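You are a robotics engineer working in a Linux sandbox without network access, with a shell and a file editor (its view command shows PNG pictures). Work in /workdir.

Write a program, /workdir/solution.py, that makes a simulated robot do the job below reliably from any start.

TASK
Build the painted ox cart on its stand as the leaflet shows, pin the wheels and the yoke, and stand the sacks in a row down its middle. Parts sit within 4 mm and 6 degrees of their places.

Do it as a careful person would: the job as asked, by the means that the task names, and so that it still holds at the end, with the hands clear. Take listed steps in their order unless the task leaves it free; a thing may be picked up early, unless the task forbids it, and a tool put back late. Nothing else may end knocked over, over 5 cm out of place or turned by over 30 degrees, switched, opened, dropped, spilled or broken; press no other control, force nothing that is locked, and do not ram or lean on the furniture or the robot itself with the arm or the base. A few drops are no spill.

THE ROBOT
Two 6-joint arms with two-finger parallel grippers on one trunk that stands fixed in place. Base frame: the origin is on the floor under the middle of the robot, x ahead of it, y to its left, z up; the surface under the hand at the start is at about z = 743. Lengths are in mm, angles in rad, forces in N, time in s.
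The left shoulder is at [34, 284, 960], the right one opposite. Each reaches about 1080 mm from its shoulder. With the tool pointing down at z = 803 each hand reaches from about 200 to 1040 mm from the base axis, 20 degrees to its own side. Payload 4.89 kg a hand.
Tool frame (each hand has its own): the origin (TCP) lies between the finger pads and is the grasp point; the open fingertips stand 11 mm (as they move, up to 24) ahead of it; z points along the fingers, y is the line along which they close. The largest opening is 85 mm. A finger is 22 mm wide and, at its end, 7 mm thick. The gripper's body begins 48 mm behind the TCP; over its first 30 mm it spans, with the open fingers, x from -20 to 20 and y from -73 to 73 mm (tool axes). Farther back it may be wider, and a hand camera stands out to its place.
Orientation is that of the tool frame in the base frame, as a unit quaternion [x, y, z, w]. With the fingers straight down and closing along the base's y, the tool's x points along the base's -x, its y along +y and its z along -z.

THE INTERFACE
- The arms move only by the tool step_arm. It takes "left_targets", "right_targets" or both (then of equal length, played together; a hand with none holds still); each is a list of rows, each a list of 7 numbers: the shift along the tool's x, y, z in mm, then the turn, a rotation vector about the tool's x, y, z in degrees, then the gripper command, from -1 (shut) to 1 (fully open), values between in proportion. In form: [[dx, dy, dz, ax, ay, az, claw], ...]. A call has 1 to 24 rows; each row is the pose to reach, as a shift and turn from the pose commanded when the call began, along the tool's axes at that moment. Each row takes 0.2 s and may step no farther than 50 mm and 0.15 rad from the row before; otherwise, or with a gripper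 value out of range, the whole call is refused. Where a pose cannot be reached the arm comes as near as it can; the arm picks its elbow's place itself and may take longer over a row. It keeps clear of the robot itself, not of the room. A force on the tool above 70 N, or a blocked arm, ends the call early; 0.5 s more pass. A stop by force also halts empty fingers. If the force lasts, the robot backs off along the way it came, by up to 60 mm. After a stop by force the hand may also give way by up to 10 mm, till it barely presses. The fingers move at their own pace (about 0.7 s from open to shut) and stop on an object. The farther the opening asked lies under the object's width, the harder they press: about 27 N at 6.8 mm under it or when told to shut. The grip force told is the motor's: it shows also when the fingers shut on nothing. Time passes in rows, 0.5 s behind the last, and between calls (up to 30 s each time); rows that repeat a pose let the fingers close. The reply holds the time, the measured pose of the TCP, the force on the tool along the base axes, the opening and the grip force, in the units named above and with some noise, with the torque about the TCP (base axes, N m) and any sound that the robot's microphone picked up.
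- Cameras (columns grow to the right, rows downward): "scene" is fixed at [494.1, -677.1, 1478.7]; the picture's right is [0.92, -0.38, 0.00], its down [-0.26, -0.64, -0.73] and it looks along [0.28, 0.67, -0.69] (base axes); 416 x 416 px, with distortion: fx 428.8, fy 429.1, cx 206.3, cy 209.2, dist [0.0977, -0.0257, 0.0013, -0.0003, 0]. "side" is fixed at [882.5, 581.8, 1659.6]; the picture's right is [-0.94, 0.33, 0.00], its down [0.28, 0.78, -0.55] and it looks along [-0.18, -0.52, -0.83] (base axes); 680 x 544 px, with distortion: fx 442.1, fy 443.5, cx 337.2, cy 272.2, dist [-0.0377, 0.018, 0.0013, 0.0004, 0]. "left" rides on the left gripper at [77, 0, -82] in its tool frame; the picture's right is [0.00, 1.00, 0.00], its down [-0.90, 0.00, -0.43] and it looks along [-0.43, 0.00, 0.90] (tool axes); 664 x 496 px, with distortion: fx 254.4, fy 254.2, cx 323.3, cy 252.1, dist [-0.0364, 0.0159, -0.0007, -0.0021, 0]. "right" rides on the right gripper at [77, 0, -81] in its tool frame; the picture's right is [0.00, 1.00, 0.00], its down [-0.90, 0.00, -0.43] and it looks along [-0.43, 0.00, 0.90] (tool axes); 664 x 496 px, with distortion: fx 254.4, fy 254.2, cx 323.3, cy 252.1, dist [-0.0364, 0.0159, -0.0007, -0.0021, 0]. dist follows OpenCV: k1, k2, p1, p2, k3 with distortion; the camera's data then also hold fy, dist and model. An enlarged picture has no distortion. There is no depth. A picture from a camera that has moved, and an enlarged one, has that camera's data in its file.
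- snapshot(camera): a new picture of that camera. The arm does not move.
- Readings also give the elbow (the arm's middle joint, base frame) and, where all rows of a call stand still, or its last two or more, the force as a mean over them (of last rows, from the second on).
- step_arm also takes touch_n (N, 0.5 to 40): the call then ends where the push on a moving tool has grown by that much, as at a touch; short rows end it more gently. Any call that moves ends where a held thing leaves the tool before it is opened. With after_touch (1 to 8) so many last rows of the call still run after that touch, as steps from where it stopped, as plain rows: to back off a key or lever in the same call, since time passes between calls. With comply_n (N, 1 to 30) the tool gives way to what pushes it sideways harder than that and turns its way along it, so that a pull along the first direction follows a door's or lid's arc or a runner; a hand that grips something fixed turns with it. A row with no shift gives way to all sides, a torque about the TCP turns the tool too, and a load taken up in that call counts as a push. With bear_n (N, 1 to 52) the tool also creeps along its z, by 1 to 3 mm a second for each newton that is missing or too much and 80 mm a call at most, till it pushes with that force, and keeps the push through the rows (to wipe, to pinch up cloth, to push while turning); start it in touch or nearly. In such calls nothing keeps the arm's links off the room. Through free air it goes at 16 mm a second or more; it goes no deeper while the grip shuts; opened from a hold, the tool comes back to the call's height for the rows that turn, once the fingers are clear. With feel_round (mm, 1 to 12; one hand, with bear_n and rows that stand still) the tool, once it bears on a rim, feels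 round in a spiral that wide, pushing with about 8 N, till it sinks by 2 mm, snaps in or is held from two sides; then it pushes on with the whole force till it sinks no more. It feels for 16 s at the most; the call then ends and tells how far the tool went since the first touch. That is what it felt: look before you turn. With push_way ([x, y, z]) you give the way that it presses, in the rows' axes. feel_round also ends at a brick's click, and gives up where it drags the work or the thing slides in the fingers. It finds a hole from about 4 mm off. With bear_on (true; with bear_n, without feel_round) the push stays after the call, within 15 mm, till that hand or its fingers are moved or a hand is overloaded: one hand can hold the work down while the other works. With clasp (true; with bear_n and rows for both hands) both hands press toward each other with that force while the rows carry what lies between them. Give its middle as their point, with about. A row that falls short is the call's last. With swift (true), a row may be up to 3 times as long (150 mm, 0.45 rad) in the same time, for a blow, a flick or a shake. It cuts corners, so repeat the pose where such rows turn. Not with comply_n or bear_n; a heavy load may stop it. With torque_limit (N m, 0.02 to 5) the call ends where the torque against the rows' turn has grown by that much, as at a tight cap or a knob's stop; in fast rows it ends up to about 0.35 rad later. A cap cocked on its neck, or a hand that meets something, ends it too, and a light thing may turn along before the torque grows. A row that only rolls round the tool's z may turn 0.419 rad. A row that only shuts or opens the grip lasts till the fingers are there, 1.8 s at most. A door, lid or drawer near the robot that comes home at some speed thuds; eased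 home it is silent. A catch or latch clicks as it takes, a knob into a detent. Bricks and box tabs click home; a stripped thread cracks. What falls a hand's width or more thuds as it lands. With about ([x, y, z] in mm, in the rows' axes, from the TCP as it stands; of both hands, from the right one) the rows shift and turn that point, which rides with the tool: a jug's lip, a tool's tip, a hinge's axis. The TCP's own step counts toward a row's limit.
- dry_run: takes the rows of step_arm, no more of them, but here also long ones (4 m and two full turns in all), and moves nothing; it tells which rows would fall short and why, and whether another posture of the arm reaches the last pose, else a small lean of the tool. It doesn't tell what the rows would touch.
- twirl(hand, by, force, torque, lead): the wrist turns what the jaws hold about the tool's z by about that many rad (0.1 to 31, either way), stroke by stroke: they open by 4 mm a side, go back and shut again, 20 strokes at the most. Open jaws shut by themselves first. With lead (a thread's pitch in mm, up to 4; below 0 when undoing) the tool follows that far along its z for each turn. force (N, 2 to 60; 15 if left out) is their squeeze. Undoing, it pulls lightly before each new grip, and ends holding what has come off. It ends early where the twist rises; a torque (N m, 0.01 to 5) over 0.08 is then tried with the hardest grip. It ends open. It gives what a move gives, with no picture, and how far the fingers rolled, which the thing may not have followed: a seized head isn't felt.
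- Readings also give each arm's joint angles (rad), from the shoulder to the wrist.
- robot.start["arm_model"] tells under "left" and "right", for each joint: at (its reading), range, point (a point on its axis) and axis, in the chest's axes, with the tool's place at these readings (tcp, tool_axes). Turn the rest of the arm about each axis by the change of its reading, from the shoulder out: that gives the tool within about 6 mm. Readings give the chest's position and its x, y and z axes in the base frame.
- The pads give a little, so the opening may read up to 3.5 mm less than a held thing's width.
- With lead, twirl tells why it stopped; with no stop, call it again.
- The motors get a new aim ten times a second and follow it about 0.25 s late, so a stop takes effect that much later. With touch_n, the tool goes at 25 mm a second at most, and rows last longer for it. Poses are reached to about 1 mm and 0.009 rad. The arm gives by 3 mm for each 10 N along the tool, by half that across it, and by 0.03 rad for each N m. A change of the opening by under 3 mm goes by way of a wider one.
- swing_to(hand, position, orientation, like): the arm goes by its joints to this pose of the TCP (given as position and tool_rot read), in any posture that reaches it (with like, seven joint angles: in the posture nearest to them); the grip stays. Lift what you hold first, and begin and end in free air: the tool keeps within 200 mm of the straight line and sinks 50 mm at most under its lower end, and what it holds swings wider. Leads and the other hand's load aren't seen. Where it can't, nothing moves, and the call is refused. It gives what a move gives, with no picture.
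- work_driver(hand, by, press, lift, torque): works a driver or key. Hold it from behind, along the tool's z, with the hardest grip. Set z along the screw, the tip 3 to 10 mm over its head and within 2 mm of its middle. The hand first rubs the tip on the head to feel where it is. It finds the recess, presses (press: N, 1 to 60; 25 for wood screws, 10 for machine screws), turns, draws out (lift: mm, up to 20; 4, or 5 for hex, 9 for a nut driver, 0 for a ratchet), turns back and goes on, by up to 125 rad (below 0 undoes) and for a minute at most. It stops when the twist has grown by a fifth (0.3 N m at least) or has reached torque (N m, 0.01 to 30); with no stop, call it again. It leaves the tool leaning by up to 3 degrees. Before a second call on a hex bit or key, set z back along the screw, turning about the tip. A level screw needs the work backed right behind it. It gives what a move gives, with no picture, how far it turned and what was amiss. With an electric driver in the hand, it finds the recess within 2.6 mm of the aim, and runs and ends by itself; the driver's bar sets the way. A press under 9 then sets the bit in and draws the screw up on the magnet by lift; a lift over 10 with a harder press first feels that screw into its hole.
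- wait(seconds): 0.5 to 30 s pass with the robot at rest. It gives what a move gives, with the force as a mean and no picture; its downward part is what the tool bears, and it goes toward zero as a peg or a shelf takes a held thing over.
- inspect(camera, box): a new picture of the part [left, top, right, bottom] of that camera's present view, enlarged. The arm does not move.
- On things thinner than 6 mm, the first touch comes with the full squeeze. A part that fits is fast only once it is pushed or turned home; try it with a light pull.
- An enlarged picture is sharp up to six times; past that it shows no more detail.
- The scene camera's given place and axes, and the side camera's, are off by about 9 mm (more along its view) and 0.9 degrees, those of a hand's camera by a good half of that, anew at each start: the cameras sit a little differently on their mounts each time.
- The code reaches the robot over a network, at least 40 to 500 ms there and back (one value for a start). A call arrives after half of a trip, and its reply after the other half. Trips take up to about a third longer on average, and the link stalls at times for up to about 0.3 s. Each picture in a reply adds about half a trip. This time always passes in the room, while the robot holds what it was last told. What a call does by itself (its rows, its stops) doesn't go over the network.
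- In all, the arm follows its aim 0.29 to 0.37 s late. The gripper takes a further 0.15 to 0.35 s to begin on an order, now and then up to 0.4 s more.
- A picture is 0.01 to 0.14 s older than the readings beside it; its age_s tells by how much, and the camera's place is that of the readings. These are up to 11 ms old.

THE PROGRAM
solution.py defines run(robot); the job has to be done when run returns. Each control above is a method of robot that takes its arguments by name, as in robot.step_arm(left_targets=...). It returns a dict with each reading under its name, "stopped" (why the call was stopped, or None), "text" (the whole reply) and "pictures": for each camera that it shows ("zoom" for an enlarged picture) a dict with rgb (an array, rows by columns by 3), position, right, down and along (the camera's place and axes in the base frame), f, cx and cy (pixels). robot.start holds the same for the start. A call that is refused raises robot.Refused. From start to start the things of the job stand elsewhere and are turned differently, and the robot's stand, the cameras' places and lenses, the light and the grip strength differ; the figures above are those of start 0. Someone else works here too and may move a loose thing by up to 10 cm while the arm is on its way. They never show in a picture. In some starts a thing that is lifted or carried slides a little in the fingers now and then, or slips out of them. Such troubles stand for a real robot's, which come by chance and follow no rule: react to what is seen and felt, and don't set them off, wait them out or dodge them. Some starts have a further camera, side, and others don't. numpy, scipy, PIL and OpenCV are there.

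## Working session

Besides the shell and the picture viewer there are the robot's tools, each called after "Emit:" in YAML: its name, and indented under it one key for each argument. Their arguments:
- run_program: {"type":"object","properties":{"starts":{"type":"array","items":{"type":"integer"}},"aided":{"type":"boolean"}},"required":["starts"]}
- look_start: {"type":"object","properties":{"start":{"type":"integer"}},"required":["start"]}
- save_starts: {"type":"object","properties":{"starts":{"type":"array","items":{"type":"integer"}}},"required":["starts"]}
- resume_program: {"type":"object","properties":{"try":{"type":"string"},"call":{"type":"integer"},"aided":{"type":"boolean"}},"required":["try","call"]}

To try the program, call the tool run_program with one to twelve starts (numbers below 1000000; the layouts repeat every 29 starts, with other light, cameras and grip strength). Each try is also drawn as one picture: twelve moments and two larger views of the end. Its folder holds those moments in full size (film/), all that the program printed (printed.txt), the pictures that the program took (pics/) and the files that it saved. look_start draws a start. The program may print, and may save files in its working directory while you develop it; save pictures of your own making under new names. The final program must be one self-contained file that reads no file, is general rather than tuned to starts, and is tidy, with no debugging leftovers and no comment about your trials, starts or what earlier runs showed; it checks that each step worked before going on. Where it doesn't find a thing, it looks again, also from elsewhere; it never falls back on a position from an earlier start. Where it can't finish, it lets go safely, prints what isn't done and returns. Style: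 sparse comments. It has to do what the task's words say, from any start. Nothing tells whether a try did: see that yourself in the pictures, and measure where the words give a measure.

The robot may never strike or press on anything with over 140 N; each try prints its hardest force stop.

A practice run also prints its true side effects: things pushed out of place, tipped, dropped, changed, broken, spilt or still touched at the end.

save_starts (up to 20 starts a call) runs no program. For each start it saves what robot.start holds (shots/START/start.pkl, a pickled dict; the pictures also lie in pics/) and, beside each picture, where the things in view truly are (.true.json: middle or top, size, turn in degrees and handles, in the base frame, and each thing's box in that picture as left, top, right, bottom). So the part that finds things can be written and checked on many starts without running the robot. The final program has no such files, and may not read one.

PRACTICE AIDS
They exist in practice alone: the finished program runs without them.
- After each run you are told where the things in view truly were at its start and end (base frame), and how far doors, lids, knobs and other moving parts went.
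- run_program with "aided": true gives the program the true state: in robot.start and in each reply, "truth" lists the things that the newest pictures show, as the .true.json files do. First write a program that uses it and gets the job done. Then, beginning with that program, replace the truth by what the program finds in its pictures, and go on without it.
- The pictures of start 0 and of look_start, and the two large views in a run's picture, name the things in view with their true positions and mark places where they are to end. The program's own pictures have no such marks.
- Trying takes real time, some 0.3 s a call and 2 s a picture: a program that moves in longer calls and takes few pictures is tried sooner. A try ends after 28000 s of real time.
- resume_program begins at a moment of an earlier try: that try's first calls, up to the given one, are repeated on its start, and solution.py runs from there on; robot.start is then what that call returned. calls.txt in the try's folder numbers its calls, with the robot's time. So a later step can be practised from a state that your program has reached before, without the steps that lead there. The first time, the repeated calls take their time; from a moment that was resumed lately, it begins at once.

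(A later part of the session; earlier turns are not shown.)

```bash
cd /workdir && ./py st.py 21:411 21:397 2>&1 | head -40; sed -i '1a def note(*a): pass' /tmp/v6.py; (./py /tmp/v6.py 0 1 2 3 5 > /tmp/s0.txt 2>&1 & ./py /tmp/v6.py 7 11 12 20 21 > /tmp/s1.txt 2>&1; wait; cat /tmp/s0.txt /tmp/s1.txt)
```

```text
  judge False 0.38 0.15 0 [844.49  46.8  927.91] [ 0.72 -0.18 -0.67]
  judge False 0.17 0.17 0 [854.44  18.28 913.34] [ 0.27 -0.21 -0.94]
  judge False 0.34 0.1 10.78 [857.13  35.48 933.92] [-0.55 -0.02  0.84]
  judge False 0.27 0.07 0 [854.28  26.64 918.75] [-0.31  0.28  0.91]
  judge False 0.68 0.04 0 [843.65  45.14 926.8 ] [ 0.65 -0.04 -0.76]
  judge False 0.1 -0.2 0 [833.26  30.29 894.  ] [0.05 0.02 1.  ]
  judge False 0.32 0.05 0.0 [837.24  44.71 890.45] [-0.05 -0.02  1.  ]
  judge False 0.57 0.05 0 [844.64  48.24 927.64] [-0.63  0.17  0.76]
  judge False 0.33 -0.05 0 [840.75  48.25 930.93] [-0.71  0.17  0.68]
seed side [821.44  45.34 884.99] [0.49 0.29 0.25 0.24]
  judge False 0.07 0.23 18.42 [902.42 -92.86 923.3 ] [ 0.01 -0.01  1.  ]
  judge False 0.15 0.22 4.34 [901.62 -92.81 932.34] [-0.12 -0.03 -0.99]
  judge False 0.23 0.26 26.37 [900.18   0.03 929.59] [0.02 0.01 1.  ]
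  judge False 0.12 0.23 8.57 [900.42 -83.52 922.21] [ 0.28 -0.21 -0.94]
  judge False 0.16 0.12 7.73 [898.52 -19.07 949.64] [ 0.93 -0.23  0.29]
seed side [883.25 -10.84 924.32] [0.17 0.11 0.03 0.01]
  judge False 0.14 0.08 0 [857.89   6.52 911.17] [ 0.3  -0.15 -0.94]
  judge False 0.29 -0.01 0 [853.33  44.7  931.2 ] [ 0.89 -0.05 -0.45]
  judge False 0.14 0.12 0 [864.68   7.55 917.27] [ 0.37 -0.29 -0.88]
  judge False 0.19 0.11 1.42 [838.99  23.38 920.46] [ 0.49 -0.32 -0.81]
  judge False 0.26 0.12 0 [854.41  22.87 918.81] [-0.39  0.22  0.89]
  judge False 0.1 -0.2 0 [833.26  30.29 894.  ] [0.05 0.02 1.  ]
  judge False 0.32 0.05 0.0 [837.24  44.71 890.45] [-0.05 -0.02  1.  ]
  judge False 0.16 0.16 0.53 [854.3   23.18 919.29] [ 0.39 -0.21 -0.9 ]
  judge False 0.1 0.09 0 [856.35  17.91 912.67] [ 0.32 -0.36 -0.88]
seed side [835.44  31.25 887.75] [0.34 0.25 0.22 0.21]
21:411 side c2 new - | old - | 4s
  judge False 0.24 0.16 15.52 [887.26 -33.29 934.97] [-0.47  0.35  0.81]
  judge False 0.21 0.17 15.7 [886.41 -31.38 942.79] [-0.68  0.33  0.65]
  judge False 0.33 0.12 0 [870.38 -35.93 926.82] [ 0.71 -0.31 -0.63]
  judge False 0.23 0.06 7.62 [868.82  -3.96 933.6 ] [-0.55  0.17  0.82]
  judge False 0.17 0.1 0 [889.09 -22.98 932.17] [ 0.62 -0.33 -0.71]
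  judge False 0.44 -0.01 0.0 [837.06  42.89 892.19] [0.06 0.04 1.  ]
  judge False 0.31 0.0 0 [869.74 -35.87 927.21] [-0.73  0.31  0.61]
  judge False 0.26 -0.04 5.95 [863.49 -32.75 933.48] [-0.71  0.32  0.63]
seed side [877.76  25.4  939.65] [0.41 0.21 0.05 0.03]
  judge False 0.22 0.09 0 [862.94   3.47 929.02] [ 0.57 -0.28 -0.77]
  judge False 0.18 0.14 5.22 [868.69  -0.96 931.63] [-0.56  0.16  0.81]
  judge False 0.2 0.09 0.33 [846.58  23.97 916.89] [-0.37  0.18  0.91]
  judge False 0.28 0.09 0 [852.45  36.93 918.83] [ 0.4  -0.21 -0.89]
0 stand [-0.94 -1.47  0.01] leaflet [994.12  48.16 743.  ] 2
   yoke 1 [ 0.18 -0.77 -0.17] 0
   sack 3 [-0.35 -1.23 -0.03] 0
   pin 3 [-0.59 -1.17 -0.01] 0 [-0.92 -1.4   0.22] 0 [-0.73 -1.1   0.01] 1 12.1 9.7
1 stand [-1.11  0.39  0.  ] leaflet [1007.04    8.16  743.  ] 2
   yoke 1 [-0.98  0.06 -0.17] 0
   sack 3 [-1.83  0.9  -0.  ] 0
   pin 3 [-1.42 -0.32  0.74] 0 [-1.06 -0.7  -1.41] 5 [-1.21  0.79 -0.01] 0 12.1 11.1
2 stand [0.99 1.07 0.  ] leaflet [1010.63 -108.08  743.01] 1
   yoke 1 [ 0.21  1.15 -0.09] 0
   sack 2 [  8.53 -30.37 -21.  ] 90
   pin 3 [ 1.08  1.61 -0.01] 0 [0.01 1.85 0.05] 1 [ 0.88  1.94 -0.04] 0 12.2 10.1
3 stand [-1.21  0.92  0.02] leaflet [968.16  56.44 743.  ] 5
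   yoke 1 [-0.99  1.01 -0.16] 0
   sack 3 [-0.94  0.87 -0.02] 0
   pin 3 [-0.65  0.5   0.4 ] 0 [-0.79  0.55  0.58] 5 [-1.49  0.82  0.53] 4 13.3 10.5
5 stand [0.03 0.43 0.  ] leaflet [952.55 -43.2  743.01] 3
   yoke 1 [-0.54  1.24 -0.1 ] 0
   sack 3 [-0.5   0.86 -0.36] 2
   pin 3 [-0.58  0.95  0.37] 1 [-0.7   0.67  0.32] 0 [-0.43  0.51  0.01] 1 12.3 10.9
7 stand [-0.88  1.28  0.01] leaflet [1015.29   76.34  743.01] 1
   yoke 1 [-0.39  0.86 -0.15] 0
   sack 3 [-0.43  0.97 -0.04] 0
   pin 3 [-0.2   2.04  0.02] 1 [-0.41  2.   -0.11] 0 [-0.75  2.14  0.01] 1 12.4 10.0
11 stand [0.44 0.14 0.01] leaflet [997.79 112.2  743.01] 5
   yoke 1 [ 0.71 -0.91 -0.15] 0
   sack 3 [ 0.84 -0.07 -0.01] 0
   pin 3 [ 0.55 -0.69  0.04] 0 [1.03 0.09 0.32] 0 [ 0.41 -1.08 -0.53] 9 12.0 11.2
12 stand [-0.51 -1.12  0.02] leaflet [1003.87  -80.68  743.01] -1
   yoke 1 [ 0.2  -1.74 -0.15] 0
   sack 3 [-0.47 -1.59 -0.01] 0
   pin 3 [ 0.02 -2.58 -0.01] 0 [-0.84 -1.69  0.72] 0 [-0.58 -1.57 -0.  ] 0 12.1 11.0
20 stand [-0.13 -0.85  0.02] leaflet [1014.51  -43.94  743.01] -2
   yoke 1 [-1.54 -1.4  -0.17] 0
   sack 3 [-0.29 -1.39 -0.01] 0
   pin 3 [-0.42 -1.16  0.02] 0 [-0.19 -1.76 -0.1 ] 0 [-0.62 -1.33  0.43] 7 13.2 11.3
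21 stand [ 0.78 -0.83 -0.  ] leaflet [1016.14   -3.23  743.  ] -1
   yoke 1 [ 1.09 -0.48 -0.04] 0
   sack 3 [ 1.17  0.12 -0.01] 0
   pin 3 [ 0.83 -0.73  0.01] 0 [ 0.55 -0.55 -0.12] 0 [ 1.42 -1.7   0.39] 7 12.1 11.1
```

```bash
cd /workdir; ls; wc -l src/*; cat build.sh
```

```text
__pycache__
alltruth.py
base.py
build.sh
calls.py
colours.pkl
dev.py
devlog.py
drops.py
ed.py
ev.py
fits_side.pkl
kin.py
mock.py
mont.py
pics
py
rp.py
runs
sd.py
search_index.pkl
shots
sl.py
solution.py
src
src_013
src_014
st.py
start0
summ.py
xp.py
    86 src/a_head.py
    95 src/b_mesh.py
   181 src/c_view.py
   344 src/d_parts.py
   308 src/e_arm.py
   260 src/f_seek.py
   283 src/g_cell.py
   241 src/h_plan.py
   349 src/i_build.py
   304 src/j_run.py
  2451 total
#!/bin/bash
# build.sh dev [extra.py] | final
cd /workdir
if [ "$1" = final ]; then cat src/*.py | grep -v '#dev$' > solution.py; else cat src/*.py $2 devlog.py > solution.py; fi
python3 -m py_compile solution.py && wc -l solution.py
```

```bash
cd /workdir; cat src/a_head.py src/b_mesh.py src/c_view.py
```

```text
"""Builds the painted ox cart: stakes, gates and sides, wheels, pins, yoke and sacks."""
import collections
import copy
import functools
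import itertools

import cv2
import numpy as np
from scipy import ndimage
from scipy.spatial import distance
from scipy.spatial.transform import Rotation

HANDS = ('left', 'right')
UP = np.array([0.0, 0.0, 1.0])


# ---------------------------------------------------------------- poses (4 x 4, mm)

def pose(p=(0, 0, 0), R=None):
    T = np.eye(4)
    T[:3, 3] = p
    if R is not None:
        T[:3, :3] = R
    return T


def shift(x=0.0, y=0.0, z=0.0):
    return pose((x, y, z))


def turn(axis, degrees):
    i, j = {'x': (1, 2), 'y': (2, 0), 'z': (0, 1)}[axis]
    c, s = np.cos(np.radians(degrees)), np.sin(np.radians(degrees))
    T = np.eye(4)
    T[i, i], T[i, j], T[j, i], T[j, j] = c, -s, s, c
    return T


def inv(T):
    return pose(-T[:3, :3].T @ T[:3, 3], T[:3, :3].T)


def apply(T, P):
    return np.asarray(P, float) @ T[:3, :3].T + T[:3, 3]


def twist(v):
    """Pose from a shift in mm and a rotation vector in degrees."""
    return pose(v[:3], Rotation.from_rotvec(v[3:], degrees=True).as_matrix())


def untwist(T):
    return np.r_[T[:3, 3], Rotation.from_matrix(T[:3, :3]).as_rotvec(degrees=True)]


def apart(A, B):
    """Distance in mm and angle in degrees between two poses."""
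    v = untwist(inv(A) @ B)
    return np.linalg.norm(v[:3]), np.linalg.norm(v[3:])


def moved(T, d):
    return pose(d) @ T


def unit(v):
    return v / np.maximum(np.linalg.norm(v, axis=-1, keepdims=True), 1e-12)


def angle(a, b):
    return np.degrees(np.arccos(np.clip(unit(a) @ unit(b), -1, 1)))


def heading(T):
    return np.degrees(np.arctan2(T[1, 0], T[0, 0]))


def by_cost(option):
    return option[0]


def by_gain(option):
    return -option[0]


VERBOSE = False  #dev
# ---------------------------------------------------------------- shapes

def rect(x0, x1, y0, y1):
    return np.array([(x0, y0), (x1, y0), (x1, y1), (x0, y1)], float)


def circle(r, n=24, x=0.0, y=0.0):
    a = np.arange(n) * 2 * np.pi / n
    return np.c_[x + r * np.cos(a), y + r * np.sin(a)]


class Mesh:
    """Faces, which hide what is behind them, and edges, which are looked for in pictures."""

    def __init__(self):
        self.tris, self.normals = np.zeros((0, 3, 3)), np.zeros((0, 3))
        self.edges, self.colours, self.marks = np.zeros((0, 4, 3)), np.zeros(0, int), np.zeros(0, bool)

    def add(self, tris, normals, edges, colour, T):
        T = np.eye(4) if T is None else T
        R = T[:3, :3]
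        tris = np.reshape(tris, (-1, 3, 3))
        self.tris = np.concatenate([self.tris, apply(T, tris)])
        self.normals = np.concatenate([self.normals, np.reshape(normals, (-1, 3)) @ R.T])
        edges = np.reshape(edges, (-1, 4, 3))
        edges = np.concatenate([apply(T, edges[:, :2]), edges[:, 2:] @ R.T], 1)
        self.edges = np.concatenate([self.edges, edges])
        self.colours = np.concatenate([self.colours, np.broadcast_to(colour, len(edges))])
        self.marks = np.concatenate([self.marks, np.full(len(edges), not len(tris))])
        corners = np.concatenate([self.tris.reshape(-1, 3), self.edges[:, 0]])
        self.low, self.high = corners.min(0), corners.max(0)
        self.middle, self.radius = (self.low + self.high) / 2, np.linalg.norm(self.high - self.low) / 2
        return self

    def loft(self, rings, colour, T=None, plain=False):
        """Solid through (outline, z) rings from the bottom up; outlines run anticlockwise."""
        P = np.array([np.c_[ring, np.full(len(ring), z)] for ring, z in rings])
        Q = np.roll(P, -1, 1)
        sides = unit(np.cross(Q[1:] - P[:-1], P[1:] - Q[:-1]))
        n = P.shape[1]
        around = np.concatenate([np.tile(-UP, (1, n, 1)), sides, np.tile(UP, (1, n, 1))])
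        edges = np.concatenate([np.stack([P, Q, around[:-1], around[1:]], 2),
                                np.stack([P[:-1], P[1:], sides, np.roll(sides, 1, 1)], 2)])
        tris = [np.stack([P[:-1], Q[:-1], Q[1:]], 2), np.stack([P[:-1], Q[1:], P[1:]], 2)]
        normals = [sides, sides]
        for ring, normal in ((P[0, ::-1], -UP), (P[-1], UP)):
            tris.append(np.stack([np.tile(ring[0], (n - 2, 1)), ring[1:-1], ring[2:]], 1))
            normals.append(np.tile(normal, (n - 2, 1)))
        return self.add(np.concatenate([t.reshape(-1, 3, 3) for t in tris]),
                        np.concatenate([v.reshape(-1, 3) for v in normals]),
                        [] if plain else edges, colour, T)

    def prism(self, outline, z0, z1, colour, T=None, plain=False):
        return self.loft([(outline, z0), (outline, z1)], colour, T, plain)

    def box(self, x0, x1, y0, y1, z0, z1, colour, T=None, plain=False):
        return self.prism(rect(x0, x1, y0, y1), z0, z1, colour, T, plain)

    def lathe(self, profile, colour, T=None, n=24):
        return self.loft([(circle(r, n), z) for r, z in profile], colour, T)

    def mark(self, path, z, colour, T=None):
        """A path on a face that looks along +z, with the colour to its right."""
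        P = np.c_[path, np.full(len(path), z)]
        inward = unit(np.cross(UP, P[1:] - P[:-1]))
        return self.add([], [], np.stack([P[:-1], P[1:], np.tile(UP, (len(inward), 1)), inward], 1), colour, T)

    def hole(self, ring, z, T=None):
        return self.mark(np.r_[ring, ring[:1]], z, HOLE, T)

    def hides(self, T, eye, points, slack=0.6):
        """Which of the points the solid at T covers, seen from eye."""
        back = inv(T)
        eye = apply(back, eye)
        rays = apply(back, points) - eye
        far = np.linalg.norm(rays, axis=1)
        rays /= far[:, None]
        out = np.zeros(len(points), bool)
        near = np.linalg.norm(np.cross(rays, self.middle - eye), axis=1) < self.radius
        a, b, c = (self.tris - eye).transpose(1, 0, 2)
        depth = (a * self.normals).sum(1)
        front = depth < 0
        if not (near.any() and front.any()):
            return out
        a, b, c, depth, normals = a[front], b[front], c[front], depth[front], self.normals[front]
        rays = rays[near]
        s = [rays @ np.cross(u, v).T for u, v in ((a, b), (b, c), (c, a))]
        facing = rays @ normals.T
        before = (facing < 0) & (facing * far[near, None] < depth - slack * np.abs(facing) - 0.02)
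        # Fans over a hollow outline cancel by their winding.
        winding = ((s[0] < 0) & (s[1] < 0) & (s[2] < 0)).astype(int) - ((s[0] > 0) & (s[1] > 0) & (s[2] > 0))
        out[near] = (winding * before).sum(1) > 0
        return out


# ---------------------------------------------------------------- pictures

PLAIN, HOLE, LINE, ORANGE, YELLOW, RED, BLUE, GREEN, BRASS, TAN, JUTE, PAINTED, PAPER, GREY, MAROON = range(15)
# hue from, hue to, least saturation, most saturation, least brightness
TINTS = {ORANGE: (2, 24, 0.42, 2, 60), YELLOW: (36, 56, 0.5, 2, 35), RED: (-20, 15, 0.4, 2, 25),
         BLUE: (205, 235, 0.33, 2, 25), GREEN: (110, 175, 0.22, 2, 20), BRASS: (33, 52, 0.43, 2, 30),
         TAN: (20, 37, 0.18, 0.62, 30), JUTE: (26, 42, 0.2, 0.56, 30), PAPER: (20, 60, 0.06, 0.36, 70)}
# per cent of red and green in a colour at its palest and at its fullest, and their scatter
STREAKS = {GREY: (32, 33.2, 35, 33.2, 0.9), PAPER: (33.7, 33.7, 36.6, 33.4, 0.8), TAN: (37.7, 33.4, 42.4, 33.1, 0.8),
           JUTE: (37.5, 33.9, 42.8, 34.1, 0.8), ORANGE: (46, 28, 65, 27, 1.1), MAROON: (35, 30.5, 52, 27.8, 1.0),
           RED: (38, 29.5, 75, 17, 1.6), YELLOW: (42, 37.7, 52.5, 40.5, 1.7), BRASS: (41.3, 37.4, 57.4, 37, 1.4),
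           GREEN: (31, 36.5, 21, 47, 1.3), BLUE: (34, 31.5, 11, 29, 1.7)}
NOMINAL_MOUNT = pose((77, 0, -81.5), (turn('y', -25.45) @ turn('z', 90))[:3, :3])


def palette(shares, odd=0.04):
    """How likely each mixture of red and green is on a surface with these shares of colours."""
    grid = np.indices((100, 100)).reshape(2, -1).T + 0.5
    total = np.full(len(grid), odd / 3000)
    for colour, share in shares.items():
        *ends, scatter = STREAKS[colour]
        density = ((1 + distance.cdist(grid, np.linspace(ends[:2], ends[2:], 30), 'sqeuclidean') / (2 * scatter) ** 2) ** -3).sum(1)
        total += share * density / density.sum()
    return total.astype(np.float32)


class View:
    """A picture without distortion, with the camera's given pose."""

    def __init__(self, picture, camera):
        rgb = np.ascontiguousarray(picture['rgb'])
        self.f, self.centre = float(picture['f']), np.array([picture['cx'], picture['cy']], float)
        self.size = np.array(rgb.shape[1::-1])
        if picture.get('dist') is not None:
            K = np.array([[self.f, 0, self.centre[0]], [0, picture.get('fy', self.f), self.centre[1]], [0, 0, 1]])
            square = K.copy()
            square[1, 1] = self.f
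            maps = cv2.initUndistortRectifyMap(K, np.array(picture['dist'], float), None, square,
                                               tuple(self.size), cv2.CV_32FC1)
            rgb = cv2.remap(rgb, *maps, cv2.INTER_CUBIC, borderMode=cv2.BORDER_REPLICATE)
        self.rgb = rgb.astype(np.float32)
        axes = np.c_[picture['right'], picture['down'], picture['along']]
        self.given = pose(picture['position'], Rotation.from_matrix(axes).as_matrix())
        self.camera = camera
        self.blockers = []
        self.maps = {}

    @property
    def pose(self):
        return self.camera.offset @ self.given @ self.camera.error

    def pixels(self, local):
        return self.centre + self.f * local[..., :2] / np.maximum(local[..., 2:], 1.0)

    def project(self, P):
        return self.pixels(apply(inv(self.pose), P))

    def inside(self, uv, margin=0):
        return np.all((uv > margin) & (uv < self.size - 1 - margin), -1)

    def on_level(self, uv, z):
        """Where the rays through these pixels meet the level z."""
        uv = np.asarray(uv, float)
        T = self.pose
        rays = np.concatenate([(uv - self.centre) / self.f, np.ones(uv.shape[:-1] + (1,))], -1) @ T[:3, :3].T
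        return T[:3, 3] + rays * (z - T[2, 3]) / np.minimum(rays[..., 2:], -1e-3)

    def tint(self, colour):
        """How much each pixel has this colour, from 0 to 1."""
        if not self.maps:
            smooth = cv2.GaussianBlur(self.rgb, (0, 0), 0.8) / self.camera.white
            hue, self.maps['sat'], self.maps['value'] = cv2.split(cv2.cvtColor(smooth, cv2.COLOR_RGB2HSV))
            self.maps['hue'] = (hue + 90) % 360 - 90
        if colour not in self.maps:
            hue, sat, value = (self.maps[k] for k in ('hue', 'sat', 'value'))
            if colour == PAINTED:
                level = np.max([self.tint(c) for c in (RED, YELLOW, GREEN, BLUE)], 0)
            else:
                h0, h1, s0, s1, v0 = TINTS[colour]
                level = (ramp(np.minimum(hue - h0, h1 - hue), 6) * ramp(np.minimum(sat - s0, s1 - sat), 0.14)
                         * ramp(value - v0, 20))
            self.maps[colour] = level.astype(np.float32)
        return self.maps[colour]

    def mixtures(self):
        """Each pixel's place in a palette."""
        rgb = cv2.GaussianBlur(self.rgb, (0, 0), 0.7) / self.camera.white + 3
        share = (99.9 * rgb / rgb.sum(2, keepdims=True)).astype(int)
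        return 100 * share[..., 0] + share[..., 1]

    def sees(self, P, solids=()):
        seen = self.inside(self.project(P), 3) & (apply(inv(self.pose), P)[:, 2] > 20)
        seen[seen] = in_sight(self.pose[:3, 3], P[seen], [*solids, *self.blockers])
        return seen


def in_sight(eye, P, solids):
    """Which of the points none of the (mesh, pose) solids hides from eye."""
    seen = np.ones(len(P), bool)
    if len(P) and solids:
        middles = np.array([T[:3, :3] @ mesh.middle + T[:3, 3] for mesh, T in solids]) - eye
        along = np.clip(middles @ unit(P - eye).T, 0, np.linalg.norm(P - eye, axis=1))
        gaps = (middles ** 2).sum(1) - (2 * along * (middles @ unit(P - eye).T) - along ** 2).max(1)
        for (mesh, T), gap in zip(solids, gaps):
            if gap < mesh.radius ** 2 and seen.any():
                seen[seen] = ~mesh.hides(T, eye, P[seen])
    return seen


def ramp(x, width):
    return np.clip(0.5 + x / width, 0, 1)


def sample(image, uv):
    uv = uv.astype(np.float32)
    return cv2.remap(image, uv[..., 0], uv[..., 1], cv2.INTER_LINEAR, borderMode=cv2.BORDER_REPLICATE)


def outline(view, mesh, T, solids=(), spacing=7.0):
    """Points on the mesh's visible edges: their places on the mesh, pixels, outward normals and colours."""
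    to_camera = inv(view.pose) @ T
    eye = inv(to_camera)[:3, 3]
    a, b, n1, n2 = mesh.edges.transpose(1, 0, 2)
    ray = unit(eye - (a + b) / 2)
    f1, f2 = (ray * n1).sum(1), (ray * n2).sum(1)
    rim = (f1 > 0) != (f2 > 0)
    crease = (np.minimum(f1, f2) > 0.08) & ((n1 * n2).sum(1) < 0.75)
    keep = np.where(mesh.marks, f1 > 0.1, rim | crease)
    keep &= (mesh.colours != LINE) | (f1 * view.f > 0.7 * np.linalg.norm(eye))
    keep &= (apply(to_camera, a)[:, 2] > 20) & (apply(to_camera, b)[:, 2] > 20)
    a, b, out = a[keep], b[keep], (n1 + n2)[keep]
    colours = np.where(rim | mesh.marks, mesh.colours, PLAIN)[keep]
    ua, ub = view.pixels(apply(to_camera, a)), view.pixels(apply(to_camera, b))
    length = np.minimum(np.linalg.norm(ub - ua, axis=1), 1500)
    ends = np.cumsum(length)
    at = np.arange(spacing / 2, ends[-1] if len(ends) else 0, spacing)
    i = np.searchsorted(ends, at)
    corner = np.minimum(3.0 / length[i], 0.5)
    share = np.clip(1 - (ends[i] - at) / length[i], corner, 1 - corner)
    za, zb = apply(to_camera, a)[i, 2], apply(to_camera, b)[i, 2]
    share = (share * za / (share * za + (1 - share) * zb))[:, None]
    P = a[i] + share * (b[i] - a[i])
    uv = view.pixels(apply(to_camera, P))
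    normal = unit(ub - ua)[i] @ np.array([[0, 1.0], [-1, 0]])
    outward = view.pixels(apply(to_camera, P + 0.2 * out[i])) - uv
    normal[(normal * outward).sum(1) < 0] *= -1
    seen = view.sees(apply(T, P), [(mesh, T), *solids])
    return P[seen], uv[seen], normal[seen], colours[i][seen]


def find_edges(view, uv, normal, colours, reach):
    """How far along each normal the edge lies in the picture, in pixels, and how clear it is."""
    step = max(0.5, reach / 10)
    half = np.ceil(2 * reach / step + max(3, 6 / step))
    s = step * np.arange(-half, half + 1)
    line = uv[:, None] + s[None, :, None] * normal[:, None]
    side = 1.5 * normal[:, None, ::-1] * [1, -1]
    rgb = sum(sample(view.rgb, line + k * side) for k in (-1, 0, 1)) / 3
    rgb = np.sqrt(rgb + 10) * 20
    drawn = colours == LINE
    bare = ndimage.grey_opening(rgb, (1, int(max(3, 9 / step)), 1)) if drawn.any() else rgb
    contrast = np.linalg.norm(ndimage.gaussian_filter1d(bare, 1.4, axis=1, order=1), axis=2) * 3.5
    contrast[drawn] = ndimage.gaussian_filter1d((rgb - bare)[drawn, :, 1], max(1.4, 1.5 / step), axis=1) * 1.5
    response = contrast / (contrast + 30)
    for colour in set(colours) & set(TINTS):
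        k = colours == colour
        level = sample(view.tint(colour), line[k])
        width = max(2, int(round(2.5 / step)))
        inner = ndimage.uniform_filter1d(level, width, axis=1)
        inner, outer = np.roll(inner, width, 1), np.roll(inner, -width, 1)
        response[k] *= 0.3 + 0.7 * np.clip(1.3 * (inner - outer), 0, 1) + 0.15 * inner
    response[colours == PLAIN] *= 0.6
    peak = (contrast >= np.roll(contrast, 1, 1)) & (contrast > np.roll(contrast, -1, 1)) & (contrast > 5)
    score = response * peak * np.exp(-0.5 * (s / reach) ** 2) * view.inside(line, 1) * (np.abs(s) <= 2 * reach)
    j = np.clip(score.argmax(1), 1, len(s) - 2)
    i = np.arange(len(j))
    a, b, c = contrast[i, j - 1], contrast[i, j], contrast[i, j + 1]
    offset = s[j] + step * np.clip(0.5 * (a - c) / np.minimum(a - 2 * b + c, -1e-6), -1, 1)
    return offset, response[i, j] * (score[i, j] > 0)
```

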